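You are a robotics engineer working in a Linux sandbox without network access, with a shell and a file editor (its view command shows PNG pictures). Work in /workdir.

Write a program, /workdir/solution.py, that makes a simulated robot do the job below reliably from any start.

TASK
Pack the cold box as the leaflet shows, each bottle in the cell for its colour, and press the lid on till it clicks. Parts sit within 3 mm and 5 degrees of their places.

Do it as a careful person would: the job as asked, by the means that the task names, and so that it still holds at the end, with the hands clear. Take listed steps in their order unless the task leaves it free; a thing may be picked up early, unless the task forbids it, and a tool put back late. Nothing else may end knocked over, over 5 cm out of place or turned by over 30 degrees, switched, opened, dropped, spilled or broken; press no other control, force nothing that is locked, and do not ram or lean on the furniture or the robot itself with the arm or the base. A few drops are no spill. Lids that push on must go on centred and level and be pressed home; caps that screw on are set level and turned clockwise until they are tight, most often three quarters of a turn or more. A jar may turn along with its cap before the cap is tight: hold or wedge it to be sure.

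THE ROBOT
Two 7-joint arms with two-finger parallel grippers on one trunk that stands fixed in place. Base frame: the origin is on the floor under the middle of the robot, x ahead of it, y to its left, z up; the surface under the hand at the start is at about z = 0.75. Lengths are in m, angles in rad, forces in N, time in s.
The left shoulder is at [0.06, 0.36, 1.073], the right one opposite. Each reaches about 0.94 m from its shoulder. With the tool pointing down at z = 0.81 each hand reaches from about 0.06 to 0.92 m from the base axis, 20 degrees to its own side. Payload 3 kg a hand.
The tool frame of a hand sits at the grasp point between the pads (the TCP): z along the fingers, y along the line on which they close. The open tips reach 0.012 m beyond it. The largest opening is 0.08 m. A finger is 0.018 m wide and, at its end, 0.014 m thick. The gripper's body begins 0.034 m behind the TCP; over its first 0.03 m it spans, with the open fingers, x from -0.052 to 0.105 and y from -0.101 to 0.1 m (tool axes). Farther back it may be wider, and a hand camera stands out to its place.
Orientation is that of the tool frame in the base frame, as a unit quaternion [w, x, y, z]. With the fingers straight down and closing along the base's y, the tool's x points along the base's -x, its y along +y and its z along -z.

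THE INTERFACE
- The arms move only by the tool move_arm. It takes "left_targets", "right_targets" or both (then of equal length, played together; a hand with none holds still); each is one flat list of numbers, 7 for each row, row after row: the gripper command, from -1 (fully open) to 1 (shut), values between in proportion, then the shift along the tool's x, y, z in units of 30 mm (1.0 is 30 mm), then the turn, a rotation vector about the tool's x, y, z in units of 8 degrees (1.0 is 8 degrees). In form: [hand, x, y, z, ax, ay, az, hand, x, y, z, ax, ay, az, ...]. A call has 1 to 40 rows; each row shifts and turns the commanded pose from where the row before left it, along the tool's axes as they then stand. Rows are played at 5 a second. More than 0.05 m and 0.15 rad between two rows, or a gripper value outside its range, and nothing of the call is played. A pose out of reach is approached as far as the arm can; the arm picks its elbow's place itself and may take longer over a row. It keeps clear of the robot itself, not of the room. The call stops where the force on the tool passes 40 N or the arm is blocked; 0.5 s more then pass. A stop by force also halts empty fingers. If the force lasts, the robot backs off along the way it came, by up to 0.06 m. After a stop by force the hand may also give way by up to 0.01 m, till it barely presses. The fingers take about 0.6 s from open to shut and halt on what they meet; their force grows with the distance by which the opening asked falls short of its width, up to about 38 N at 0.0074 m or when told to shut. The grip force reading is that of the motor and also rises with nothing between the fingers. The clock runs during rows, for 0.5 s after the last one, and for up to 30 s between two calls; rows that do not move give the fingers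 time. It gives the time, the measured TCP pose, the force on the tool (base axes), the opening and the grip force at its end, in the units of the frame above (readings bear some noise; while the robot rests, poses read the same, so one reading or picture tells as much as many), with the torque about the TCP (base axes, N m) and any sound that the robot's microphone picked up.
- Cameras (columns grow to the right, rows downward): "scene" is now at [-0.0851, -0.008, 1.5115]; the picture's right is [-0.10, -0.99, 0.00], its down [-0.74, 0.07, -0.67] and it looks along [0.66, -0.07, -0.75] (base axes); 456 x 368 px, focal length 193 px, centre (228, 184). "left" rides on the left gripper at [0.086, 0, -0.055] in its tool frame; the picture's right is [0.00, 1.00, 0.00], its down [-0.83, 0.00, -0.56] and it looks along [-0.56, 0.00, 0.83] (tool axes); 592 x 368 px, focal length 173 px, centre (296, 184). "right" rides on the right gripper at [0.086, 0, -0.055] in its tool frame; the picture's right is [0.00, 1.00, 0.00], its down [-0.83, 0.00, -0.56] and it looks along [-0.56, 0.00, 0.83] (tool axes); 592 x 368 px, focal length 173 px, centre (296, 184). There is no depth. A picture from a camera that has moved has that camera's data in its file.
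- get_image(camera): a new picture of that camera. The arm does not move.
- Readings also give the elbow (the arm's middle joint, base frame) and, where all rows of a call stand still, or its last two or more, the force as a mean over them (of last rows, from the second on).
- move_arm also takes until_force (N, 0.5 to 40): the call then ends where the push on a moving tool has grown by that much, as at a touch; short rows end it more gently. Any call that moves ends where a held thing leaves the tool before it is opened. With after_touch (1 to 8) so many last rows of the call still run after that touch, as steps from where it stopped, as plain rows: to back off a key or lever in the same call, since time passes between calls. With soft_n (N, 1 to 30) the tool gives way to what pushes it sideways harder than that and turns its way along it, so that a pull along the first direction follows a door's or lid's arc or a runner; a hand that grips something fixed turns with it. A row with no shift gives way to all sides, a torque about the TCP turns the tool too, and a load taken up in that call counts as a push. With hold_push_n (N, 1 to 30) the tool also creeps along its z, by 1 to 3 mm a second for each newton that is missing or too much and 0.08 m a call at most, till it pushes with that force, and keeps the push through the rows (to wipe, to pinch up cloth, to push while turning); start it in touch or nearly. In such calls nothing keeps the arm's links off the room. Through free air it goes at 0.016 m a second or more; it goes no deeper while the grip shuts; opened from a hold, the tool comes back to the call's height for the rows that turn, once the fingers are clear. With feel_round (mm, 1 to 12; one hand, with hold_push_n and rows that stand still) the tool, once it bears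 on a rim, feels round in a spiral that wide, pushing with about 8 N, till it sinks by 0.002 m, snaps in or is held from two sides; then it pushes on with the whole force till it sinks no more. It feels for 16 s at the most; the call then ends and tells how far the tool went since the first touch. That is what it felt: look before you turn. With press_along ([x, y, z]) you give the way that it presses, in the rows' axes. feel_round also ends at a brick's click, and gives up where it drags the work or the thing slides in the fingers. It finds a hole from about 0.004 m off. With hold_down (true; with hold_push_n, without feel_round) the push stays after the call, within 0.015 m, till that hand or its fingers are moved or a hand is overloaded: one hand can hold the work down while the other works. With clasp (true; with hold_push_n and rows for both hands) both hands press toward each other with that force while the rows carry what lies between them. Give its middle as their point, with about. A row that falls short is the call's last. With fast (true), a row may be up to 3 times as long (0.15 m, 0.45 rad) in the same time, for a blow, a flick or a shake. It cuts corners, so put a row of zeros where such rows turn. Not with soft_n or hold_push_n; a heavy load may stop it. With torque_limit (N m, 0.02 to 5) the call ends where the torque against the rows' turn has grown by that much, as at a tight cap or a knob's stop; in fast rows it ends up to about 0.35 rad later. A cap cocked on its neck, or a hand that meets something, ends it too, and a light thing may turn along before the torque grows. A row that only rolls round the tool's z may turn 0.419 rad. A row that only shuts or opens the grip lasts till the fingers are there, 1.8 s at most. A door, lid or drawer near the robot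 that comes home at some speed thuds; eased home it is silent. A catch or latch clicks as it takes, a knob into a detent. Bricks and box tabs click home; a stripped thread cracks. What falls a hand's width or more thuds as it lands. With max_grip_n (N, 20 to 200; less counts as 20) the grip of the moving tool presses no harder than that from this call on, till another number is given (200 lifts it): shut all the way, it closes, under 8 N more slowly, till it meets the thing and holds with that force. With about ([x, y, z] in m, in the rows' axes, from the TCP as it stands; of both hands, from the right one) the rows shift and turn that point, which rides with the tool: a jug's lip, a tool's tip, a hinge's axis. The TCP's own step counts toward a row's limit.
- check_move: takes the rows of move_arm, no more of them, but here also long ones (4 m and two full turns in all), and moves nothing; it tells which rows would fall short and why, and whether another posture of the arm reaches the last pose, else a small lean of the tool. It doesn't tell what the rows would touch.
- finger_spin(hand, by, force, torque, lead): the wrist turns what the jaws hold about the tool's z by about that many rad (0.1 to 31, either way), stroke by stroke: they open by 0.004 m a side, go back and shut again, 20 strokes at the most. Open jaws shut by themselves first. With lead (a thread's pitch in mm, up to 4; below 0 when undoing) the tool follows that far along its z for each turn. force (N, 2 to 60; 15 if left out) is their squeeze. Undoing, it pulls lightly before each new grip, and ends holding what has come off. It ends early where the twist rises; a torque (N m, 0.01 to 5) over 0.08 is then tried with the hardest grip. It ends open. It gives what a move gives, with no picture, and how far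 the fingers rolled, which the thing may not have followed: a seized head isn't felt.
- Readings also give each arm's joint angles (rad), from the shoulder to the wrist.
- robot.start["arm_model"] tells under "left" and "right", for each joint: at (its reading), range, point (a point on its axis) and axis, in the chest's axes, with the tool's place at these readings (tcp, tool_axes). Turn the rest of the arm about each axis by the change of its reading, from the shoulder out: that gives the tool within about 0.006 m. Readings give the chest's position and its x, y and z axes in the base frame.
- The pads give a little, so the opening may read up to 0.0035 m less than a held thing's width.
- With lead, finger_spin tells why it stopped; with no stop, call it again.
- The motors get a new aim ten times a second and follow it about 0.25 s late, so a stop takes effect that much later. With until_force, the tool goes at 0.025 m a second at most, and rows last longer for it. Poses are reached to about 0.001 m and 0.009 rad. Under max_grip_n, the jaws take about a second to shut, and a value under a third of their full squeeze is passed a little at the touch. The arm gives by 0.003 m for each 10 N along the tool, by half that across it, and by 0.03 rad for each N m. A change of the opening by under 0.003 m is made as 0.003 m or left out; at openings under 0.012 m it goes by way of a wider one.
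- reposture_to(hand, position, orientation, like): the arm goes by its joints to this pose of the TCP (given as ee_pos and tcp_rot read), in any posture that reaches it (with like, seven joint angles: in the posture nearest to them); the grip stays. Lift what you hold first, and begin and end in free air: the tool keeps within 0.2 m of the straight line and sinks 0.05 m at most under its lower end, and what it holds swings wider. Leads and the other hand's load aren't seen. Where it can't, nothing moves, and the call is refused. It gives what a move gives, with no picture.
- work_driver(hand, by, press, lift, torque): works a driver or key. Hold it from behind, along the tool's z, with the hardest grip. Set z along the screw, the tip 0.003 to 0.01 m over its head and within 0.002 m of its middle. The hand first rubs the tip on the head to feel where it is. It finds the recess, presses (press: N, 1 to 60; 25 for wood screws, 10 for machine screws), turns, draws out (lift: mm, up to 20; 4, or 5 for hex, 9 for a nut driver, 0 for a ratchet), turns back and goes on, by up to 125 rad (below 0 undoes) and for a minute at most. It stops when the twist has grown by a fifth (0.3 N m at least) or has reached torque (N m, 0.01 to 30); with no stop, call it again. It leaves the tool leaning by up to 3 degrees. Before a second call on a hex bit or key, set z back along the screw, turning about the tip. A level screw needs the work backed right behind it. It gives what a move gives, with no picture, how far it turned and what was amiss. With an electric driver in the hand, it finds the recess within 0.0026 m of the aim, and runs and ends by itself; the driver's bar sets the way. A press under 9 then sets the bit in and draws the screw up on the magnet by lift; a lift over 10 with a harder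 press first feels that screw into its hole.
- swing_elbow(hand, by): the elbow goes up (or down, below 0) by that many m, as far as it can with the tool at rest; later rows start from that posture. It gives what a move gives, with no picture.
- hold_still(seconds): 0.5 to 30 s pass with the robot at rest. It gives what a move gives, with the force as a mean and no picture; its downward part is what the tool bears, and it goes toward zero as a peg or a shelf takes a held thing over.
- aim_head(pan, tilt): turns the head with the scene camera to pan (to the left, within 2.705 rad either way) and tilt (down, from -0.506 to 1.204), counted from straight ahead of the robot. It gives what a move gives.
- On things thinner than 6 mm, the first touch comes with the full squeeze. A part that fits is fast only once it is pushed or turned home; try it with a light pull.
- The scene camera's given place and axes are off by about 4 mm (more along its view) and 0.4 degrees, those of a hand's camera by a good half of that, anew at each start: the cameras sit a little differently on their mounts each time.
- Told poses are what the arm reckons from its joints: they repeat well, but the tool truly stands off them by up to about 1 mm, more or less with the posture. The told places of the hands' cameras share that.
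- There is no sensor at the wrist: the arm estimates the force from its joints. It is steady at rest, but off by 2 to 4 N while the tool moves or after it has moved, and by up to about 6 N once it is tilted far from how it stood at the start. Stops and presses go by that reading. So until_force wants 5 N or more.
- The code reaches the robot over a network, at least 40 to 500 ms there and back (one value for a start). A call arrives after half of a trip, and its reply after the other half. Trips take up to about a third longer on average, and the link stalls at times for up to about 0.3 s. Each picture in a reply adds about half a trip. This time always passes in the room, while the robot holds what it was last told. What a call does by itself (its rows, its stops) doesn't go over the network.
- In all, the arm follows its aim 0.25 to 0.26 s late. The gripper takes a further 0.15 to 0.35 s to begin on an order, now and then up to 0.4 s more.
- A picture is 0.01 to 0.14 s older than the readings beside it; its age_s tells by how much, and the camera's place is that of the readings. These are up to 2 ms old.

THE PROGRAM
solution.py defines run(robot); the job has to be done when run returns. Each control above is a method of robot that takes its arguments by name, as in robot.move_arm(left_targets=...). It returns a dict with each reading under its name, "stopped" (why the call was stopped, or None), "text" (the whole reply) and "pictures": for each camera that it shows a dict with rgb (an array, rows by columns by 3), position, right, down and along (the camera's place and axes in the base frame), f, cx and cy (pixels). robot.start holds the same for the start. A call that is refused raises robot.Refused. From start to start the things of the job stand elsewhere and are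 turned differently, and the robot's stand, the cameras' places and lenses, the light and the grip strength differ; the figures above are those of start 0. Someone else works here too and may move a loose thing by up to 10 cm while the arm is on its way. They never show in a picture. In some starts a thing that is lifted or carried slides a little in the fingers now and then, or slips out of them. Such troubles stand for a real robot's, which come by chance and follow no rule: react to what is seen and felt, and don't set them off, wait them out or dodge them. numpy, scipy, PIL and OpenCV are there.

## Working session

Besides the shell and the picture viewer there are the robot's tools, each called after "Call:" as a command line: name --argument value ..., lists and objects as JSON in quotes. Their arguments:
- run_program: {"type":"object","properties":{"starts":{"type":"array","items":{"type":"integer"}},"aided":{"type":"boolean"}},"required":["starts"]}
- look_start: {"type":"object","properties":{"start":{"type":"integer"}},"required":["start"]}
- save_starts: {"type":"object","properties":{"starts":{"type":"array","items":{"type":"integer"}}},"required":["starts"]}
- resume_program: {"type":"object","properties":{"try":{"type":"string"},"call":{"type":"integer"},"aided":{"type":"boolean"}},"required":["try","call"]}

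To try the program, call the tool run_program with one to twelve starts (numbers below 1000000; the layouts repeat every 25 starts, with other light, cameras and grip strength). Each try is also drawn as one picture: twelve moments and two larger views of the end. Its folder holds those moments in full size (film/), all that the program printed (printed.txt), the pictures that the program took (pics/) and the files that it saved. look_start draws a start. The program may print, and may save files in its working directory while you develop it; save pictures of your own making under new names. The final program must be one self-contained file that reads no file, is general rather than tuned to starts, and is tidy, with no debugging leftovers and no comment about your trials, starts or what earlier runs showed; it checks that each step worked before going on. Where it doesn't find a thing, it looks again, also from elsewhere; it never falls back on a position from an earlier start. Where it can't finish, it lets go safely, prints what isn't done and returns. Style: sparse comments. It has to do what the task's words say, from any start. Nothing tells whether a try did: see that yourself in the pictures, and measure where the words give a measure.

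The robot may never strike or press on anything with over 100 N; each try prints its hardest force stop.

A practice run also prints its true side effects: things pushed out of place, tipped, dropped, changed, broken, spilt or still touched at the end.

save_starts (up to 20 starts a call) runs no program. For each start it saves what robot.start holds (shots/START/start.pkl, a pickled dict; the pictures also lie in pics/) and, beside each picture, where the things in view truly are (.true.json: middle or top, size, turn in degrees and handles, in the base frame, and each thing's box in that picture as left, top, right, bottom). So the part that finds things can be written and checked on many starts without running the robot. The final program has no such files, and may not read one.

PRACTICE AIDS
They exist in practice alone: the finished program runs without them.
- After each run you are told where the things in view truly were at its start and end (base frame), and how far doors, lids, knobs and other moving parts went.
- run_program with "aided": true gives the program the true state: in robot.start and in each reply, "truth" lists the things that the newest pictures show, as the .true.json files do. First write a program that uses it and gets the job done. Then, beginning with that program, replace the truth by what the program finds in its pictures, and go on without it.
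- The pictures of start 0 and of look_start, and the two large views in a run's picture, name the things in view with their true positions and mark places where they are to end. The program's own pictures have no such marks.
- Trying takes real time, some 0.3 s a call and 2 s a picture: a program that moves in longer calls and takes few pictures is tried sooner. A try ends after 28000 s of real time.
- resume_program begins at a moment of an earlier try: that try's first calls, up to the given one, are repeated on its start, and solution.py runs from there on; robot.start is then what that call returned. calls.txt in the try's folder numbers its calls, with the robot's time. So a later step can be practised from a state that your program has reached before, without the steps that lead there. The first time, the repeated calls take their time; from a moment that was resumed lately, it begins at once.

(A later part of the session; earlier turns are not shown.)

```bash
cd /workdir/dev; cat p3_see.py p4_move.py
```

```text
# ---------------------------------------------------------------- pictures

class Camera:
    """What has been learnt of a camera: how it sits on its mount, and its colour cast."""

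    def __init__(self, name):
        self.name = name
        self.mount = np.eye(4)
        self.gains = np.ones(3, np.float32)
        self.known = False


MOUNT_SPREAD = [0.002, 0.002, 0.0045, 0.004, 0.004, 0.004]


def ramp(value, low, high):
    return np.clip((value - low) / (high - low), 0, 1)


# Middle and half-width of the hue, and the least saturation.
HUES = {'pink': (338, 17, 0.36), 'green': (122, 26, 0.36), 'yellow': (45, 10, 0.70), 'blue': (208, 16, 0.50),
        'orange': (17, 10, 0.68), 'wood': (35, 13, 0.28)}
FLAVOURS = ('pink', 'green', 'yellow')


class View:
    def __init__(self, picture, camera, opening=None):
        axes = np.array([picture['right'], picture['down'], picture['along']], float).T
        self.told = pose(picture['position'], Rotation.from_matrix(axes).as_matrix())
        self.camera, self.opening = camera, opening
        self.f, self.centre = picture['f'], np.array([picture['cx'], picture['cy']])
        self.rgb = cv2.GaussianBlur(np.asarray(picture['rgb'])[..., :3].astype(np.float32), (0, 0), 0.5)
        self.size = np.array(self.rgb.shape[1::-1])
        self.tool = None if opening is None else self.told @ inv(EYE)
        self.usable = np.ones(self.rgb.shape[:2], np.float32)
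        if opening is not None:
            self.usable[int(self.centre[1] + 0.76 * self.f):] = 0
            for side in (1, -1):
                for part in (FINGER[:, 2] > -0.01, FINGER[:, 2] < 0):
                    points = np.vstack([FINGER[part], FINGER[part] - (0, 0, 0.008)]) + (0, opening / 2, 0)
                    pixels = self.pixels(carry(inv(EYE), points * (1, side, 1)))
                    cv2.fillConvexPoly(self.usable, cv2.convexHull(pixels.round().astype(np.int32)), 0)
            self.usable = cv2.erode(self.usable, np.ones((13, 13)))
        self.usable[:3] = self.usable[-3:] = self.usable[:, :3] = self.usable[:, -3:] = 0

    @property
    def eye(self):
        return self.told @ self.camera.mount

    def pixels(self, local):
        ahead = local[..., 2:] > 0.02
        return np.where(ahead, self.centre + self.f * local[..., :2] / np.maximum(local[..., 2:], 0.02), -99.0)

    def project(self, points):
        return self.pixels(carry(inv(self.eye), points))

    @staticmethod
    def sample(image, pixels, method=cv2.INTER_LINEAR):
        spots = (pixels.reshape(-1, 2) - 0.5).astype(np.float32)
        count = len(spots)
        spots = np.vstack([spots, np.zeros((-count % 512 + 512, 2), np.float32)]).reshape(-1, 512, 2)
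        values = cv2.remap(image, spots, None, method).reshape(-1, *image.shape[2:])
        return values[:count].reshape(pixels.shape[:-1] + image.shape[2:])

    def colours(self, pale=1.0):
        """For each colour a picture that runs from 0 to 1 where that colour shows."""
        hue, saturation, value = cv2.split(cv2.cvtColor(self.rgb * self.camera.gains / 255, cv2.COLOR_RGB2HSV))
        lit = ramp(value, 0.05, 0.12) * self.usable
        maps = {name: lit * ramp(saturation / pale, least - 0.08, least + 0.04)
                * ramp(np.abs((hue - middle + 180) % 360 - 180), width + 3, width - 3)
                for name, (middle, width, least) in HUES.items()}
        maps['wood'] *= 1 - maps['yellow']
        maps['white'] = self.usable * ramp(saturation, 0.3, 0.2) * ramp(value, 0.25, 0.4)
        return maps

    def slopes(self, pixels, normals, reach, greys=1.0):
        """How fast the picture changes along each normal, in half pixels to just beyond reach; and the peaks."""
        steps = np.arange(-reach - 1.5, reach + 1.51, 0.5)
        across = pixels[:, None] + steps[:, None] * normals[:, None]
        along = normals[:, None, ::-1] * (1, -1)
        profile = sum(self.sample(self.rgb, across + k * along, cv2.INTER_CUBIC) for k in (-1.3, 0, 1.3)) / 3
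        profile = (2 - greys) * (profile - (1 - greys) * profile.mean(2, keepdims=True))
        slope = np.linalg.norm(profile[:, 2:] - profile[:, :-2], axis=2)
        return slope, (slope[:, 1:-1] >= slope[:, :-2]) & (slope[:, 1:-1] > slope[:, 2:])

    def find_edges(self, pixels, normals, reach, greys=1.0):
        """The offset along each normal to the likeliest edge within reach, and that edge's strength."""
        slope, peak = self.slopes(pixels, normals, reach, greys)
        steps = np.arange(-reach - 0.5, reach + 0.51, 0.5)
        merit = peak * np.sqrt(slope[:, 1:-1]) * np.exp(-0.5 * (steps / (0.7 * reach)) ** 2)
        row, best = np.arange(len(pixels)), merit.argmax(1)
        a, b, c = slope[row, best], slope[row, best + 1], slope[row, best + 2]
        return steps[best] + 0.25 * (a - c) / np.minimum(a - 2 * b + c, -1e-6), b * (merit.max(1) > 0)


def visible_edges(view, eye, shape, at, others):
    """Points on the shape's edges that the view shows, with their pixels and normals."""
    local = inv(eye) @ at
    seen_from = inv(local)[:3, 3]
    lines = shape.edges(seen_from)
    span = np.linalg.norm(lines[:, 1] - lines[:, 0], axis=1)
    spacing = max(0.002, 3 * np.linalg.norm(seen_from - shape.middle) / view.f)
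    counts = np.maximum(np.where(span > 0.008, shape.fewest, 1), span / spacing).astype(int)
    lines = np.repeat(lines, counts, axis=0)
    share = np.concatenate([(np.arange(n) + 0.5) / n for n in counts] + [np.zeros(0)])[:, None]
    points = lines[:, 0] + share * (lines[:, 1] - lines[:, 0])
    pixels = view.pixels(carry(local, points))
    along = view.pixels(carry(local, points + 1e-4 * unit(lines[:, 1] - lines[:, 0]))) - pixels
    keep = (view.sample(view.usable, pixels) > 0.99) & (np.linalg.norm(along, axis=1) > 1e-3)
    keep[keep] = ~hidden(seen_from, points[keep], shape.solids, -shape.shrink)
    for other in others:
        if keep.any():
            grown = -0.001 if other.kind in ('board', 'leaflet') else 0.0012
            keep[keep] = ~hidden(eye[:3, 3], carry(at, points[keep]), other.solids(), grown)
    return points[keep], pixels[keep], unit(along[keep])[:, ::-1] * (1, -1)


def worth(strength):
    return 0.6 * ramp(strength, 2.5, 7) + 0.4 * ramp(strength, 7, 25)


def best_shift(edges, effects):
    """A search over the unknowns, counted in their spreads, for the values that put most points on edges.

    Each row of edges marks the edges along one point's normal; effects tell how the unknowns move it.
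    """
    random = np.random.default_rng(0)
    _, sizes, ways = np.linalg.svd(effects / np.sqrt(len(effects)), full_matrices=False)
    ways, sizes = ways[sizes > 0.15], sizes[sizes > 0.15]
    moves = (2 * ways @ effects.T).astype(np.float32)
    rows, last = np.arange(len(edges)) * edges.shape[1], edges.shape[1] - 1
    trials = random.normal(size=(3000, len(ways))) * random.uniform(0.3, 1.3, (3000, 1))
    for blur, kept in ((1.5, 40), (1.2, 24), (1.0, 12), (0.8, 6), (0.7, 3), (0.6, 1)):
        table = np.zeros_like(edges)
        for k in range(-int(5 * blur), int(5 * blur) + 1):
            np.maximum(table, np.roll(edges, k, 1) * np.exp(-0.5 * (k / 2 / blur) ** 2), out=table)
        table[:, [0, -1]] = 0
        spots = np.clip(trials.astype(np.float32) @ moves + last / 2 + 0.5, 0, last).astype(int)
        scores = table.ravel()[rows + spots].sum(1) - 0.7 * (trials ** 2).sum(1)
        best = trials[np.argsort(-scores)[:kept]]
        steps = random.normal(size=(1200 // kept, *best.shape)) * np.minimum(0.5, 0.5 * blur / sizes)
        trials = np.vstack([best, *(best + steps)])
    return best[0] @ ways


class Fit:
    """Fits a shape's pose to the edges in some views, from a guess and its spread (in the shape's axes).

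    Given the pose as each view alone shows it (apart), it also fits the mount of the views' camera.
    """

    def __init__(self, shape, guess, spread, views, others=(), jitter=0.0004, apart=None, pivot=None):
        self.shape, self.guess, self.views, self.apart = shape, guess, views, apart
        self.pivot = shape.middle if pivot is None else pivot
        self.others = solid(others)
        sigma = [*spread, *(MOUNT_SPREAD if apart else [0] * 6)]
        for view in views:
            known = view.camera.known or apart
            sigma += [jitter] * 3 + [2 * jitter] * 3 if known else MOUNT_SPREAD
        sigma = np.array(sigma + [shape.stoutness]) + 1e-7
        self.x = np.zeros(len(sigma))
        if apart:
            self.x[12:-1] = np.concatenate([untwist(inv(v.told) @ guess @ inv(T) @ v.eye) for v, T in zip(views, apart)])
        else:
            self.search(sigma)
        for reach in (2.5, 2, 1.5, 1.5):
            H, g, hits = np.diag(sigma ** -2), -self.x / sigma ** 2, dict.fromkeys(views, np.zeros((2, 0)))
            for view, pixels, normals, J in self.samples():
                offset, strength = view.find_edges(pixels, normals, reach, self.shape.greys)
                weight = ramp(strength, 2, 14) / (1 + (offset / (0.3 * reach)) ** 2) / 0.6 ** 2
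                H += J.T @ (J * weight[:, None])
                g += J.T @ (weight * offset)
                hits[view] = np.array([ramp(strength, 2.5, 6), worth(strength)]) * ramp(np.abs(offset), 1.0, 0.6)
            self.x += np.linalg.solve(H, g)
        self.at, self.moved, self.mount = self.placed(), self.x[:6], twist(self.x[6:12])
        self.doubt = np.sqrt(np.diag(np.linalg.inv(H)))[:6]
        self.matches = [found.sum() / (len(found) + 5) for found, _ in hits.values()]
        hits = np.hstack([np.zeros((2, 0)), *hits.values()])
        self.count = hits.shape[1]
        self.match = hits[0].sum() / (self.count + 5)
        self.merit = hits[1].sum() - 0.3 * self.count - 0.5 * np.sum((self.moved / sigma[:6]) ** 2)

    def placed(self):
        centre = pose(self.pivot)
        return self.guess @ centre @ twist(self.x[:6]) @ inv(centre)

    def samples(self):
        """For each view: edge pixels, their normals, and how the unknowns move them along these."""
        at = self.placed()
        for k, view in enumerate(self.views):
            own = slice(12 + 6 * k, 18 + 6 * k)
            eye = (view.told if self.apart else view.eye) @ twist(self.x[6:12] + self.x[own])
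            points, pixels, normals = visible_edges(view, eye, self.shape, at, self.others)
            if len(points) > 3:
                local = inv(eye) @ at
                seen = carry(local, points)
                a = np.c_[normals, -(normals * seen[:, :2]).sum(1) / seen[:, 2]] * view.f / seen[:, 2:]
                J = np.zeros((len(points), len(self.x)))
                J[:, :3] = a @ (inv(eye) @ self.guess)[:3, :3]
                J[:, 3:6] = np.cross(points - self.pivot, a @ local[:3, :3])
                J[:, 6:12] = J[:, own] = -np.c_[a, np.cross(seen, a)]
                J[:, -1] = (a @ local[:3, :3] * self.shape.outward(points)).sum(1)
                yield view, pixels + self.x[-1] * J[:, -1:] * normals, normals, J

    def search(self, sigma):
        samples = list(self.samples())
        if samples:
            effects = np.vstack([J for *_, J in samples]) * sigma
            reach = int(np.clip(3 * np.percentile(np.linalg.norm(effects, axis=1), 80), 4, 30))
            slopes = [view.slopes(pixels, normals, reach, self.shape.greys) for view, pixels, normals, _ in samples]
            edges = np.vstack([peak * worth(slope[:, 1:-1]) for slope, peak in slopes])
            thin = len(edges) // 300 + 1
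            self.x += sigma * best_shift(edges[::thin], effects[::thin])


def best_fit(shape, guesses, spread, views, others=(), **options):
    return max((Fit(shape, guess, spread, views, others, **options) for guess in guesses), key=lambda f: f.merit)


class Plane:
    """A level grid of cells, for finding things by their look from above."""

    def __init__(self, frame, x0, x1, y0, y1, cell):
        self.frame, self.cell = frame, cell
        self.x, self.y = np.meshgrid(np.arange(x0, x1, cell), np.arange(y0, y1, cell))

    def points(self, z):
        return carry(self.frame, np.stack([self.x, self.y, np.full_like(self.x, z)], -1))

    def match(self, layer, spots, yaw):
        """For each cell, the layer's mean over the spots when they are turned by yaw and put there."""
        cells = np.round(np.asarray(spots)[:, :2] @ turn([0, 0, yaw])[:2, :2].T / self.cell).astype(int)
        half = np.abs(cells).max(0)
        kernel = np.zeros(2 * half[::-1] + 1, np.float32)
        np.add.at(kernel, (cells[:, 1] + half[1], cells[:, 0] + half[0]), 1 / len(cells))
        return cv2.filter2D(layer.astype(np.float32), -1, kernel, borderType=cv2.BORDER_CONSTANT)

    def peaks(self, scores, yaws, z, count, apart):
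        """The best poses in a stack of scores, one layer for each yaw."""
        scores, found = np.array(scores), []
        for _ in range(count):
            k, i, j = np.unravel_index(scores.argmax(), scores.shape)
            found.append((scores[k, i, j], self.frame @ flat(self.x[i, j], self.y[i, j], z, yaws[k])))
            near = np.hypot(self.x - self.x[i, j], self.y - self.y[i, j]) < apart
            for m in np.flatnonzero(np.abs(wrap(np.array(yaws) - yaws[k])) < 0.15):
                scores[m][near] = -9
        return found


def patch(x0, x1, y0, y1, step=0.01):
    return np.array(list(itertools.product(np.arange(x0, x1 + 1e-6, step), np.arange(y0, y1 + 1e-6, step))))


def find_board(views, table):
    """Likely places of the box, from the colours of the packing board and of what stands on it."""
    plane = Plane(np.eye(4), -0.2, 1.5, -1.2, 1.4, 0.008)
    maps = [view.colours() for view in views]

    def layer(colour, z):
        pixels = [view.project(plane.points(table + BOARD_THICK + z)) for view in views]
        shows = sum(View.sample(m[colour], p) for m, p in zip(maps, pixels))
        return shows / (sum(View.sample(v.usable, p) for v, p in zip(views, pixels)) + 0.5)

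    x0, x1, y0, y1 = BOARD_SPAN
    packs = [(x, y + d) for name, x, y, _ in HOLDERS if name == 'ice pack' for d in np.linspace(-0.04, 0.04, 9)]
    beyond = np.vstack([patch(x0, x1, y0 - 0.035, y0 - 0.015), patch(x1 + 0.015, x1 + 0.06, y0, y1)])
    wood, blue, white = layer('wood', 0), layer('blue', 0.075) + layer('blue', 0.045), layer('white', 0.075)
    terms = [(wood, patch(x0 + 0.1, x1 - 0.01, y0 + 0.01, -0.08), 1.0), (wood, beyond, -1.0), (blue, packs, 0.5),
             (blue, np.array(packs) + (0, 0.11), -0.25), (layer('orange', 0.075), [HOLDERS[-1][1:3]], 0.2),
             (white - layer('wood', 0.075), patch(-0.125, 0.125, -0.06, 0.06), 0.7)]
    yaws = np.radians(np.arange(-180, 1, 2.5))
    scores = [sum(w * plane.match(image, spots, yaw) for image, spots, w in terms) for yaw in yaws]
    return plane.peaks(scores, yaws, table + BOARD_THICK, 3, 0.03)


# ---------------------------------------------------------------- getting about

SIGHT = np.arccos(EYE[2, 2])


def clearance(poses, points, things):
    return gap(np.vstack([carry(T, points) for T in poses]), things)


def arm_clearance(arm, poses, things):
    """How far the forearm and wrist stay from the things; -1 where a pose is out of reach."""
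    q, cost = arm.solve(poses)
    if not np.isfinite(cost).all():
        return -1
    middles, radii = arm.links(q)
    return gap(middles, things + [arm.keep_out], radii)


def find_route(arm, start, goal, points, things):
    """Stops that lead the hand, given as points with its load, to the goal: above loose things where it can."""
    ends = [(T[:3, 3], arm_clearance(arm, [T], things)) for T in (start, goal)]
    marginal = [place for place, room in ends if room == -1]
    end_rooms = [(T, clearance([T], points, things) - 0.001) for T in (start, goal)]
    arm_room = min([0.02] + [room - 0.003 for _, room in ends if room > -1])

    def room_due(T):
        """Close by an end, and straight over it, the hand may be as near to things as it is there."""
        return min(0.02, *(room + max(0, np.abs(T - end)[:2].max() - 0.01) / 3 for end, room in end_rooms))

    def lifted(T, level):
        return raised(T, max(0, TABLE + level - carry(T, points)[:, 2].min()))

    def eased(T, by):
        out = (T[:3, 3] - arm.shoulder) * (1, 1, 0)
        return shifted(T, unit(out) * np.clip(0.48 - np.linalg.norm(out), -by, by))

    routes = [(-1 if np.allclose(start[:2], goal[:2], atol=0.02) else 6, [goal])]
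    for by, level in itertools.product((0, 0.08, 0.2), (0.075, 0.115, 0.15, 0.2, 0.27, 0.34)):
        a, b = lifted(start, level), lifted(goal, level)
        a2, b2, cost = eased(a, by), eased(b, by), 5 * by + (3 * level if level > 0.1 else 3)
        routes.append((cost, [a, a2, b2, b, goal]))
        routes.append((cost + 0.5, [a, a2, pose(a2[:3, 3], b[:3, :3]), b2, b, goal]))
        routes.append((cost + 0.6, [a, a2, pose(b2[:3, 3], a[:3, :3]), b2, b, goal]))
        if by:
            routes += [(cost + 1, [a, a2, b2, goal]), (cost + 1.1, [a2, b2, b, goal]), (cost + 2, [a2, b2, goal])]
    best = (np.inf, None)
    for cost, route in sorted(routes, key=lambda r: r[0]):
        if cost >= best[0]:
            break
        stops = [b for a, b in zip([start] + route, route) if not np.allclose(a, b, atol=1e-3)] or [goal]
        poses = [T for a, b in zip([start] + stops, stops) for T in arm.between(a, b, 0.02)]
        inner = [T for T in poses[::-2] if all(np.linalg.norm(T[:3, 3] - place) > 0.04 for place in marginal)]
        spare = arm_clearance(arm, inner, things) if inner else arm_room
        if spare >= min(arm_room, 0.004):
            rooms = gaps(np.vstack([carry(T, points) for T in poses]), things).reshape(len(poses), -1).min(1)
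            due = np.array([room_due(T) for T in poses])
            cost += 200 * max(0, *(due - rooms)) + 100 * max(0, arm_room - spare)
            if (rooms >= np.minimum(due, 0.006)).all() and cost < best[0]:
                best = (cost, stops)
    return best[1]


def viewpoints(arm, target, distance, heading, slant):
    """Tool poses whose camera sees the target about so, the best first. Slant is counted from above."""
    poses, costs = [], []
    for aside, steeper, farther, under in itertools.product(
            (0, 0.3, -0.3, 0.6, -0.6, 1.0, -1.0, 1.5, -1.5), (0, 0.2, -0.2, -0.45), (1, 1.2, 1.5), (0, 0.2, 0.4)):
        angle = slant - steeper
        sight = turn([0, 0, heading + aside]) @ (np.sin(angle), 0, -np.cos(angle))
        pitch = angle - SIGHT + under
        axes = tool_axes(heading + aside, pitch)
        poses.append(pose(target - distance * farther * sight - axes @ EYE[:3, 3], axes))
        costs.append((aside / 0.6) ** 2 + (steeper / 0.3) ** 2 + ((farther - 1) / 0.25) ** 2 + (pitch / 0.5) ** 2
                     + (under / 0.6) ** 2)
    costs = np.array(costs) + arm.solve(poses)[1]
    return [poses[k] for k in np.argsort(costs) if np.isfinite(costs[k])]


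# ---------------------------------------------------------------- choosing grips

class Grips:
    """How a kind of part may be taken: its width there, and the TCP's offsets and heights with their costs.

    Settling is how far it shifts and pitches in the closing fingers. Taken at a skew, it swings into line with them.
    Where the fingers come from the side, they may stay back a little.
    """

    def __init__(self, width, offsets, heights, leans, spins=2, drops=(0,), gape=0.007, give=0.004, settling=(0, 0),
                 skews=(0,), backs=()):
        self.width, self.drops, self.gape, self.settling = width, drops, gape, settling
        self.least, self.skews = max(width - give, 0.4 * width), np.radians(skews)
        self.spins = [flat(0, 0, 0, 2 * np.pi * k / spins) for k in range(spins)]
        self.styles = [(pose((side * x, 0, z), tool_axes(0, np.radians(way * lean))) @ pose((0, 0, -back)),
                        x_cost + z_cost + min((lean / 35) ** 2, lean / 30) + (back / 0.007) ** 2)
                       for x, x_cost in offsets for side in ((1, -1) if x else (1,)) for z, z_cost in heights
                       for lean in leans for way in ((1, -1) if lean else (1,))
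                       for back in ((0, *backs) if lean > 30 else (0,))]

    def holds(self, opening):
        return self.least < opening < self.width + 0.003


GRIPS = {
    'long divider': Grips(0.003, [(0, 0), (0.045, 1.5)], [(0.052, 0), (0.055, 0.3), (0.058, 1.0)],
                          (0, 8, 16, 24), drops=(0.028,)),
    'short divider': Grips(0.003, [(0, 0), (0.018, 0.8), (0.027, 1.2)], [(0.052, 0), (0.055, 0.3), (0.058, 1.0)],
                           (0, 10, 20, 30), drops=(0.019,)),
    'ice pack': Grips(0.020, [(0, 0), (0.018, 0.4), (0.03, 1.0)], [(0.0795, 0), (0.082, 0.2)],
                      (0, 10, 20, 30, 40), drops=(0, 0.003, 0.006), settling=(0.0012, 0.025)),
    'logger': Grips(0.0146, [(0, 0), (0.003, 0.1)], [(0.082, 0), (0.085, 0.2)], (0, 12, 24, 36, 50, 63, 76, 90), 24,
                    drops=(0, 0.004, 0.008), settling=(0.0005, 0.008), backs=(0.004, 0.007, 0.01)),
    'bottle': Grips(0.0294, [(0, 0)], [(0.0865, 0)], (0, 12, 24, 36, 45, 54, 63, 72, 81, 90), 24,
                    drops=(0, 0.004), gape=0.009, settling=(0.0015, 0.03), backs=(0.004, 0.007)),
    'lid': Grips(0.0252, [(0, 0), (0.015, 0.3), (0.028, 1.0)], [(0.0655, 0), (0.068, 0.2)], (0, 10, 20, 30, 40, 48),
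                 gape=0.018, give=0.015, settling=(0.001, 0.012), skews=(0, 18, -18, 34, -34)),
}
LET_GO = 0.0035
HOVER = 0.055


class Plan:
    """One carry: the arm, the tool's pose on the part, the part's spin at the pick, and where it is to go."""

    def __init__(self, thing, arm, style, spin, target, drop, cost):
        self.thing, self.arm, self.style, self.spin = thing, arm, style, spin
        self.target, self.drop, self.cost = target, drop, cost
        self.hold = None

    def grasp(self):
        return self.thing.at @ self.spin @ self.style

    def face(self, grasp):
        """Keeps the hand's heading as in this grasp, after a round thing was measured anew."""
        if isinstance(self.thing.shape, Round):
            self.spin = flat(0, 0, 0, yaw_of(inv(self.thing.at) @ grasp @ inv(self.style)))


def plan_carry(thing, targets, arms, things, limit=np.inf):
    """The easiest way to take the thing to one of the targets, given as (pose, cost); or None."""
    grips = GRIPS[thing.kind]
    others = [t for t in things if t is not thing]
    wide, narrow = hand_points(grips.width + 2 * grips.gape), hand_points(grips.width + 2 * LET_GO)
    styles = np.array([s for s, _ in grips.styles])
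    spins = np.array(grips.spins)
    places = np.array([T @ spin for T, _ in targets for spin in spins])
    place_costs = np.repeat([c for _, c in targets], len(spins))

    def easiest(arm, poses, costs, points, among, least, drops, rise):
        best = (np.inf, None, 0)
        for k in np.argsort(costs):
            if costs[k] >= best[0]:
                break
            for drop in drops:
                T = raised(poses[k], drop)
                room = clearance([T], points, among)
                if room > least:
                    room = min(room, clearance([raised(T, h) for h in (0.012, 0.03, 0.06)], points, among))
                cost = costs[k] + 70 * (drop - drops[0]) + 100 * max(0, 0.006 - room)
                if room > least and cost < best[0]:
                    room = arm_clearance(arm, [T, raised(T, rise)], among)
                    cost += 100 * max(0, 0.015 - room) + (arm_clearance(arm, [raised(T, 0.1)], []) < 0)
                    if room > -0.008 and cost < best[0]:
                        best = (cost, k, drop)
        return best

    def swings_freely(spin):
        return gap(carry(thing.at @ spin, thing.shape.hull), [t for t in others if t.kind != 'board']) > 0.006

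    turns = np.array([[spin @ pose(style[:3, 3]) @ flat(0, 0, 0, skew) @ pose(-style[:3, 3])
                       for skew in grips.skews for spin in spins] for style in styles])
    skews = np.repeat(np.abs(grips.skews), len(spins))
    picks, puts = thing.at @ turns @ styles[:, None], places[None] @ styles[:, None]
    options = []
    for arm in arms:
        pick_costs = arm.effort(picks) + 4 * skews
        usable = np.isfinite(pick_costs).any(1)
        put_costs = np.full(puts.shape[:2], np.inf)
        put_costs[usable] = arm.effort(puts[usable]) + place_costs
        options += [(cost + pick_costs[i].min() + put_costs[i].min(), i, arm, pick_costs[i], put_costs[i])
                    for i, (_, cost) in enumerate(grips.styles)]
    plan = None
    for bound, i, arm, pick_costs, put_costs in sorted(options, key=lambda o: o[0]):
        if bound >= limit:
            break
        pick_costs[[k for k in np.flatnonzero(skews) if pick_costs[k] < limit and not swings_freely(turns[i, k])]] = np.inf
        pick_cost, j, _ = easiest(arm, picks[i], pick_costs, wide, things, 0.002, (0,), HOVER)
        if j is not None:
            put_cost, k, drop = easiest(arm, puts[i], put_costs, narrow, others, 0.0012, grips.drops, 0.085)
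            cost = grips.styles[i][1] + pick_cost + put_cost
            if cost < limit:
                plan, limit = Plan(thing, arm, styles[i], turns[i, j], places[k], drop, cost), cost
    return plan


EDGES = [pose(SHAPES['ice pack'].middle, turn([0, k * np.pi / 2, 0]) @ turn([0, 0, m * np.pi]))
         for k in range(4) for m in range(2)]


def half_across(edge):
    return np.abs(edge[:3, 2]) @ np.ptp(SHAPES['ice pack'].hull, axis=0) / 2


class Scoop:
    """A way to take a fallen ice pack by an edge: pinched at an angle, it swings into line as it is lifted.

    The edge is a frame at the pack's middle, with z pointing out through that edge and y out of the upper face.
    """

    def __init__(self, thing, edge, offset, pitch, heading, attack, depth):
        reach, pinch = half_across(edge) - 0.005, (0.015 + depth * np.sin(attack)) / np.cos(attack) + 0.005
        corner, rolled = edge @ pose((offset, -0.005, reach)), 0.005 * attack
        in_line = edge @ pose((offset, 0, reach), tool_axes(heading, pitch)) @ pose((0, 0, depth - 0.012))
        self.bite = corner @ pose(axes=turn([-attack, 0, 0])) @ pose((0, pinch / 2 - 0.01, 0)) @ inv(corner) @ in_line
        self.style, self.depth = shifted(in_line, rolled * edge[:3, 2]), max(0.001, depth - rolled)
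        self.thing, self.attack, self.width = thing, attack, min(WIDE, pinch + (0.006 if attack else 0.012))
        self.cost = (attack / 0.9) ** 2 + 0.01 / self.depth + (offset / 0.035) ** 2 + (pitch / 0.8) ** 2
        self.arm = self.target = self.hold = None

    def grasp(self):
        return self.thing.at @ self.bite

    def approach(self):
        return [self.grasp() @ pose((0, 0, -back)) for back in np.linspace(0.045, 0, 12)]

    def is_free(self, things, others):
        points, way = hand_points(self.width), self.approach()[::-2]
        return (clearance(way[:1], points, others) > 0.0015 and clearance(way, points, things) > 0.001
                and clearance([raised(way[0], h) for h in (0.02, 0.05, 0.08)], points, others) > 0.0015)


def plan_scoop(pack, holders, arms, things):
    """The easiest scoop that stands the pack in one of the holders, upright or else on its side; or None."""
    others = [t for t in things if t is not pack]
    places = np.array([T @ pose(half_across(top) * UP) @ inv(top) for T in holders for top in EDGES]).reshape(-1, 4, 4)
    place_costs = np.where(np.abs(places[:, 2, 0]) < 0.5, 0, 3 if abs(pack.at[2, 0]) < 0.9 else np.inf)
    edges = [edge for edge in EDGES if (pack.at @ edge)[2, 1] > -0.3 and (pack.at @ edge)[2, 2] > -0.5]
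    scoops = []
    for grip in itertools.product(edges, np.linspace(-0.03, 0.03, 5), np.radians((0, 25, -25, 48, -48)), (0, np.pi)):
        for attack in np.radians((0, 15, 30, 45, 57, 68)):
            tried = (Scoop(pack, *grip, attack, depth) for depth in (0.02, 0.016, 0.012, 0.009, 0.007))
            scoops += itertools.islice((s for s in tried if s.is_free(things, others)), 1)
    options = []
    for arm in arms if scoops else []:
        for scoop, cost in zip(scoops, arm.effort(np.array([s.grasp() for s in scoops]))):
            options.append((scoop.cost + cost, scoop, arm))
    best, limit = None, np.inf
    for cost, scoop, arm in sorted(options, key=lambda o: o[0]):
        if cost < limit and arm_clearance(arm, scoop.approach()[::5] + [raised(scoop.grasp(), 0.08)], others) > 0:
            puts = places @ scoop.style
            lever = np.linalg.norm((puts[:, :3, 3] - places[:, :3] @ (*pack.shape.middle, 1))[:, :2], axis=1)
            for total, place, put in zip(cost + place_costs + arm.effort(puts) + 0.3 * lever / scoop.depth, places, puts):
                if (total < limit and clearance([put], hand_points(0.034), others) > 0.004
                        and arm_clearance(arm, [put, raised(put, 0.05)], others) > 0):
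                    best, limit, scoop.arm, scoop.target = scoop, total, arm, place
    return best
```

```bash
cd /workdir/dev; cat p5_find.py
```

```text
# ---------------------------------------------------------------- finding things

def in_sight(view, points, things):
    """The pixels of points, and which of them are in the picture with none of the things in the way."""
    pixels = view.project(points)
    seen = View.sample(view.usable, pixels) > 0.99
    for thing in solid(things):
        if seen.any():
            seen[seen] = ~hidden(view.eye[:3, 3], points[seen], thing.solids(), -0.001)
    return pixels, seen


def shows_colour(view, thing, at, others):
    """How much of what the view has of a bottle, were it there, is in its colour. Other things pass."""
    if thing.kind != 'bottle':
        return 1.0
    pixels, seen = in_sight(view, carry(at, BOTTLE_CORE[BOTTLE_CORE[:, 2] > 0.06]), others)
    return View.sample(view.colours(pale=0.85)[thing.colour], pixels)[seen].mean() if seen.any() else 1.0


def calibrate(box, views, things):
    """Learns a hand camera's mount from its views of the box, and returns the fit of the box."""
    camera = views[0].camera
    camera.mount, camera.known = np.eye(4), False
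    spread = (0.008, 0.008, 0.003, 0.002, 0.002, 0.015)
    guess = max((Fit(box.shape, box.at, spread, [v], things) for v in views), key=lambda f: f.match).at
    apart = []
    for view in views:
        fit = best_fit(box.shape, [guess, box.at], spread, [view], things)
        apart.append(fit.at @ inv(view.eye @ twist(fit.x[12:18]) @ inv(view.eye) @ fit.at) @ fit.at)
    guess = flat(*guess[:2, 3], TABLE + BOARD_THICK, yaw_of(guess))
    for height in (0.02, 0.0006):
        fit = Fit(box.shape, guess, (0.01, 0.01, height, 0.001, 0.001, 0.03), views, things, apart=apart)
        dev('calib', height, fit.match, fit.x[2] * 1e3, fit.x[6:12] * 1e3)  #DEV
        camera.mount, apart = fit.mount, [fit.at] * len(views)
        if abs(fit.moved[2]) > 0.006:
            break
    camera.known = True
    learn_white(camera, box, views)
    return fit


def learn_white(camera, box, views):
    """Takes the camera's colour cast from the white box."""
    rim = np.vstack([np.linspace(a, b, 20) for a, b in outline(0.122, 0.0545, RIM)])
    shades = []
    for view in views:
        pixels, seen = in_sight(view, carry(box.at, rim), [])
        shades += [s for s in View.sample(view.rgb, pixels)[seen] if s.min() > 25 and s.max() < 245]
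    if len(shades) > 10:
        white = np.median(shades / np.mean(shades, axis=1, keepdims=True), axis=0)
        camera.gains = np.clip(1 / white, 0.75, 1.3).astype(np.float32)


def edge_picture(view, slack):
    """For each of eight directions, where the picture has an edge that runs so, give or take some pixels."""
    smooth = cv2.GaussianBlur(view.rgb, (0, 0), 0.7)
    gx, gy = (cv2.Sobel(smooth, -1, *order, scale=1 / 8) for order in ((1, 0), (0, 1)))
    xx, yy, xy = (gx * gx).sum(2), (gy * gy).sum(2), (gx * gy).sum(2)
    strength = ramp(np.hypot(xx - yy, 2 * xy) ** 0.25, 1.0, 2.4) * view.usable
    runs = np.arctan2(2 * xy, xx - yy) / 2 + np.pi / 2
    layers = [strength * ramp(np.abs(wrap(2 * (runs - k * np.pi / 8))) / 2, 0.4, 0.25) for k in range(8)]
    layers = np.stack([cv2.GaussianBlur(cv2.dilate(layer.astype(np.float32), np.ones((slack, slack))), (0, 0), 1.2)
                       for layer in layers], 2)
    return layers - 0.7 * layers.mean(2, keepdims=True)


def search_edges(lines, face, colour, plane, z, yaws, views, count, allowed):
    """The places on the plane where the views best show these lines, and this colour at the face's points."""
    lines = np.array(lines, float)
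    pieces = np.maximum(1, np.linalg.norm(lines[:, 1] - lines[:, 0], axis=1) // 0.04).astype(int)
    points = np.vstack([np.linspace(a, b, 2 * n + 1)[1::2] for (a, b), n in zip(lines, pieces)])
    ways = np.repeat(unit(lines[:, 1] - lines[:, 0]), pieces, axis=0)
    cells = plane.points(z)[allowed]
    total, shown, coloured, looked = np.zeros((4, len(yaws), len(cells)))
    for view in views:
        picture, tint, eye = edge_picture(view, 5), view.colours()[colour], inv(view.eye)
        origins = carry(eye, cells).astype(np.float32)[:, None]
        for k, yaw in enumerate(yaws):
            axes = (eye @ plane.frame @ flat(0, 0, 0, yaw))[:3, :3].T
            local = origins + (np.vstack([points, face]) @ axes).astype(np.float32)
            col, row = np.moveaxis(np.clip(view.pixels(local), 0, view.size - 1).astype(int), -1, 0)
            n, along = len(points), (ways @ axes).astype(np.float32)
            run = along[:, :2] * local[:, :n, 2:] - local[:, :n, :2] * along[:, 2:]
            layer = np.round(np.arctan2(run[..., 1], run[..., 0]) * 8 / np.pi).astype(int) % 8
            total[k] += picture[row[:, :n], col[:, :n], layer].mean(1)
            shown[k] += view.usable[row[:, :n], col[:, :n]].mean(1)
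            coloured[k] += tint[row[:, n:], col[:, n:]].mean(1)
            looked[k] += view.usable[row[:, n:], col[:, n:]].mean(1)
    scores = np.full((len(yaws), *allowed.shape), -9.0)
    scores[:, allowed] = total / (shown + 0.5) + 0.6 * coloured / (looked + 0.5)
    return [T for _, T in plane.peaks(scores, yaws, z, count, 0.025)]


def find_leaflet(board, views, things):
    plane, shape = Plane(board.at, -0.6, 0.7, 0.1, 0.45, 0.012), SHAPES['leaflet']
    face = carry(SLANT, np.insert(patch(-0.19, 0.19, -0.14, 0.14, 0.093), 2, 0, axis=1))
    guesses = search_edges(shape.lines, face, 'white', plane, -BOARD_THICK, np.radians(np.arange(-24, 25, 4)), views, 4,
                           np.ones(plane.x.shape, bool))
    return best_fit(shape, guesses, (0.012, 0.012, 0.002, 0.015, 0.003, 0.04), views, things)


# Where the leaflet's two bottle steps draw the left, middle and right bottle: across and up the sheet.
DRAWN_ROWS = ((1, ((-0.065, -0.016), (-0.0515, -0.019), (-0.038, -0.022))),
              (-1, ((0.0345, -0.023), (0.048, -0.026), (0.061, -0.029))))


def read_leaflet(leaflet, view):
    """The bottles as (column, row, colour) in the leaflet's order; None where that isn't clear."""
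    maps, cells = view.colours(pale=0.8), []
    spot, shifts = patch(-0.003, 0.003, -0.005, 0.005, 0.001), patch(-0.005, 0.005, -0.005, 0.005, 0.001)
    for row, drawn in DRAWN_ROWS:
        points = shifts[:, None, None] + np.array(drawn)[:, None] + spot
        pixels = view.project(carry(leaflet.at @ SLANT, np.insert(points, 2, 0, axis=3)))
        shares = np.stack([View.sample(maps[c], pixels).mean(2) for c in FLAVOURS], 2)
        ranked = np.sort(shares, axis=2)
        lead = ranked[..., -1] - ranked[..., -2]
        best = lead.sum(1).argmax()
        dev('read', shifts[best] * 1e3, lead[best] * 10)  #DEV
        if lead[best].min() < 0.3:
            return None
        cells += [(column, row, FLAVOURS[k]) for column, k in zip((-1, 0, 1), shares[best].argmax(1))]
    return cells


def find_lid(board, views, things):
    plane = Plane(board.at, -0.55, 0.55, -0.25, 0.2, 0.008)
    allowed = (np.abs(plane.x) > 0.19) | (np.abs(plane.y) > 0.12)
    for view in views:
        allowed &= View.sample(view.usable, view.project(plane.points(LID_BODY))) > 0
    if not allowed.any():
        return None
    lines = outline(0.1342, 0.0666, LID_BODY) + outline(0.1342, 0.0666, 0) + outline(0.0444, 0.0126, LID_TOP)
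    face = np.insert(patch(-0.11, 0.11, -0.045, 0.045, 0.044), 2, LID_BODY, axis=1)
    guesses = search_edges(lines, face, 'white', plane, 0, np.radians(np.arange(0, 180, 5)), views, 5, allowed)
    return best_fit(SHAPES['lid'], guesses, (0.01, 0.01, 0.004, 0.03, 0.03, 0.08), views, things)


def support(board, point):
    """The height of the board or the table at a point, in the box frame."""
    x, y, _ = np.moveaxis(carry(inv(board.at), point), -1, 0)
    x0, x1, y0, y1 = BOARD_SPAN
    return np.where((x > x0) & (x < x1) & (y > y0) & (y < y1), 0, -BOARD_THICK)


def levelled(T):
    """The same pose of a round thing, spun so that its y axis is level."""
    axis = T[:3, 2]
    return pose(T[:3, 3], turn([0, 0, np.arctan2(axis[1], axis[0])]) @ turn([0, tilt_of(T), 0]))


BOTTLE_CORE = np.array([(0, 0, z) for z in (0.008, 0.025, 0.045, 0.062, 0.075, 0.086)]
                       + [(r * np.cos(a), r * np.sin(a), z) for r, z in ((0.015, 0.01), (0.015, 0.055), (0.009, 0.085))
                          for a in np.arange(4) * np.pi / 2])


def colour_volumes(plane, heights, views, things):
    """For each bottle colour, how well all views agree that a cell is filled with it."""
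    points = np.stack([plane.points(z) for z in heights]).reshape(-1, 3)
    maps = [view.colours() for view in views]
    pixels = [view.project(points) for view in views]
    votes = {c: np.array([View.sample(m[c], p) for m, p in zip(maps, pixels)]) for c in (*FLAVOURS, 'white')}
    coloured = sum(votes[c] for c in FLAVOURS)
    likely = coloured.sum(0) > 0.9
    seen = np.zeros(coloured.shape, bool)
    seen[:, likely] = [in_sight(view, points[likely], things)[1] for view in views]
    volumes = {}
    for colour in FLAVOURS:
        weight = seen * np.clip(1 - 0.7 * (coloured - votes[colour]) - 0.4 * votes['white'], 0, 1)
        volumes[colour] = ((weight * votes[colour]).sum(0) / (weight.sum(0) + 0.4)).reshape(len(heights), *plane.x.shape)
    return volumes


def find_bottles(board, views, things, wanted):
    """Bottles of the wanted colours that stand, lean or lie among the other things, the clearest first."""
    plane = Plane(board.at, -0.6, 0.7, -0.27, 0.25, 0.006)
    heights = np.arange(-0.006, 0.1, plane.cell)
    volumes = colour_volumes(plane, heights, views, things)
    stances = [np.eye(3)] + [turn([0, 0, yaw]) @ turn([0, tilt, 0]) for tilt in np.radians((25, 38, 50, 63, 76, 90))
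                             for yaw in np.arange(24) * np.pi / 12]
    shape, corner = SHAPES['bottle'], np.array([plane.x[0, 0], plane.y[0, 0], heights[0]])
    cells = np.stack(np.meshgrid(heights, plane.y[:, 0], plane.x[0], indexing='ij')[::-1], -1)
    wanted, found = list(wanted), []

    def candidates(colour):
        volume, props = volumes[colour], solid(things + found)
        rows, cols = np.nonzero(volume[2:10].max(0) > 0.4)
        spots = np.c_[plane.x[rows, cols], plane.y[rows, cols], np.zeros(len(rows))]
        options = []
        for axes in stances if len(spots) else []:
            feet = spots - axes @ shape.middle
            feet[:, 2] = support(board, carry(board.at, feet * 0.5 + spots * 0.5)) + 0.0211 * np.hypot(*axes[:2, 2])
            index = np.round((feet[:, None] + BOTTLE_CORE @ axes.T - corner) / plane.cell).astype(int)[..., ::-1]
            scores = volume[tuple(np.moveaxis(np.clip(index, 0, np.array(volume.shape) - 1), -1, 0))].mean(1)
            if 0.1 < axes[2, 2] < 1:
                cap_room = gaps(carry(board.at, feet + 0.08 * axes[:, 2]), props)
                scores *= 1 - 0.4 * ramp(np.abs(cap_room - 0.018), 0.007, 0.014)
            options.append((scores.max(), board.at @ pose(feet[scores.argmax()], axes)))
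        return sorted(options, key=lambda o: -o[0])

    while wanted:
        colour, options = max(((c, candidates(c)) for c in set(wanted)), key=lambda o: o[1][0][0] if o[1] else 0)
        if not options or options[0][0] < 0.38:
            break
        middle, guesses = carry(options[0][1], shape.middle), []
        for score, T in options:
            if (score > 0.7 * options[0][0] and np.linalg.norm(carry(T, shape.middle) - middle) < 0.045
                    and all(T[:3, 2] @ other[:3, 2] < 0.96 for other in guesses)):
                guesses.append(T)
        fit = None
        for guess in guesses[:8]:
            other = fit_bottle(guess, board, views, things + found, 0.005)
            fit = other if fit is None or other.merit > fit.merit else fit
            if fit.match > 0.8:
                break
        bottle = Thing('bottle', fit.at, colour)
        dev('bottle', colour, options[0][0], fit.match, carry(inv(board.at), bottle.middle()) * 1e3, np.degrees(tilt_of(fit.at)))  #DEV
        local = carry(inv(inv(board.at) @ fit.at), cells) - shape.middle
        for volume in volumes.values():
            volume[(np.hypot(local[..., 0], local[..., 1]) < 0.026) & (np.abs(local[..., 2]) < 0.052)] = 0
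        if fit.match > 0.4:
            found.append(bottle)
            wanted.remove(colour)
    return found


def fit_bottle(guess, board, views, things, spread):
    """Fits a loose bottle, which stands on the board or the table unless it clearly lies or leans on something."""
    shape = SHAPES['bottle']
    if tilt_of(guess) > 0.15:
        fit = Fit(shape, guess, (spread, spread, spread, 25 * spread, 25 * spread, 0), views, things)
        if tilt_of(fit.at) > 0.2:
            room = gaps(carry(fit.at, shape.hull), solid(things))
            unsteady = max(abs(room[shape.hull[:, 2] < 0.03].min()), abs(room[shape.hull[:, 2] > 0.045].min()))
            dev('   steady', unsteady * 1e3, fit.match, fit.merit, np.degrees(tilt_of(fit.at)))  #DEV
            fit.merit -= 0.2 * fit.count * ramp(unsteady, 0.004, 0.014)
            fit.at = levelled(fit.at)
            return fit
        guess = fit.at
    x, y, _ = carry(inv(board.at), carry(guess, shape.middle))
    standing = board.at @ flat(x, y, support(board, guess[:3, 3]))
    return Fit(shape, standing, (spread, spread, 0.001, 0.01, 0.01, 0), views, things)


def silhouette_search(shape, middle, views, masks, things):
    """The pose near a point in which the shape's bounding block covers most of the colour and little else."""
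    random, half = np.random.default_rng(0), np.ptp(shape.hull, axis=0) / 2
    sheaves = []
    for view, mask in zip(views, masks):
        eye = view.eye[:3, 3]
        across = np.linalg.svd((middle - eye)[None])[2][1:]
        spots = middle + 0.03 * unit(eye - middle) + patch(-0.075, 0.075, -0.075, 0.075, 0.003 + half.min() / 8) @ across
        pixels, seen = in_sight(view, spots, things)
        votes = View.sample(mask, pixels)
        counted = (votes > 0) | (votes < 0) & seen
        sheaves.append((eye, (spots - eye)[counted].astype(np.float32), votes[counted]))

    def score(places, axes):
        total = 0
        for eye, rays, votes in sheaves:
            start = np.einsum('nij,ni->nj', axes, eye - places).astype(np.float32)[..., None]
            slow = 1 / (axes.transpose(0, 2, 1).astype(np.float32) @ rays.T + 1e-9)
            cross, depth = -start * slow, half[:, None].astype(np.float32) * np.abs(slow)
            total = total + ((cross - depth).max(1) < (cross + depth).min(1)) @ votes
        return total

    places, axes = middle + 0.012 * random.normal(size=(900, 3)), Rotation.random(900, random_state=0).as_matrix()
    for size, kept in zip(np.geomspace(1, 0.08, 12), np.geomspace(30, 1, 12).astype(int)):
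        best = np.tile(np.argsort(-score(places, axes))[:kept], 240 // kept)
        steps = size * random.normal(size=(len(best), 6)) * (np.arange(len(best)) >= kept)[:, None]
        places, axes = places[best] + 0.009 * steps[:, :3], axes[best] @ turn(0.25 * steps[:, 3:])
    return pose(places[0], axes[0]) @ pose(-shape.middle)


def find_fallen(thing, board, views, things):
    """The fit of an ice pack, a bottle or the logger that may have come to rest in any way; or None."""
    shape, masks = thing.shape, []
    for view in views:
        maps = view.colours()
        masks.append(2 * cv2.morphologyEx(maps[thing.colour], cv2.MORPH_CLOSE, np.ones((3, 3))) - view.usable)
        if thing.kind == 'bottle':
            masks[-1] += 0.7 * maps['white']
        for twin in (t for t in things if t.name == thing.name):
            pixels, seen = in_sight(view, carry(twin.at, shape.hull), [t for t in things if t is not twin])
            if seen.any():
                cv2.fillConvexPoly(masks[-1], cv2.convexHull(pixels[seen].round().astype(np.int32)), 0)
    plane, heights = Plane(board.at, -0.6, 0.7, -0.27, 0.25, 0.006), np.arange(0, 0.15, 0.006)
    points = np.stack([plane.points(z) for z in heights])
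    votes = np.array([View.sample(mask, view.project(points)) for view, mask in zip(views, masks)])
    likely = np.maximum(votes, 0).sum(0) > 1.2
    votes = votes[:, likely] * [in_sight(view, points[likely], things)[1] for view in views]
    volume = np.zeros(likely.shape)
    volume[likely] = np.maximum(0, votes.sum(0) / (np.abs(votes).sum(0) + 0.7)) ** 3
    volume = gaussian_filter(volume, 3, mode='constant')
    if not volume.any():
        return None
    T = silhouette_search(shape, points.reshape(-1, 3)[volume.argmax()], views, masks, things)
    quarters = (0, 2) if isinstance(shape, Round) else (0, 1)
    guesses = [T @ pose(shape.middle, turn([0, k * np.pi / 2, 0])) @ pose(-shape.middle) for k in quarters]
    fit = best_fit(shape, guesses, (0.004, 0.004, 0.005, 0.08, 0.08, 0.06), views, things)
    fit = Fit(shape, fit.at, (0.002, 0.002, 0.002, 0.03, 0.03, 0.03), views, things)
    if isinstance(shape, Round):
        fit.at = levelled(fit.at)
    elif fit.at[2, 2] < 0:
        fit.at = fit.at @ EDGES[4] @ inv(EDGES[0])
    return fit
```

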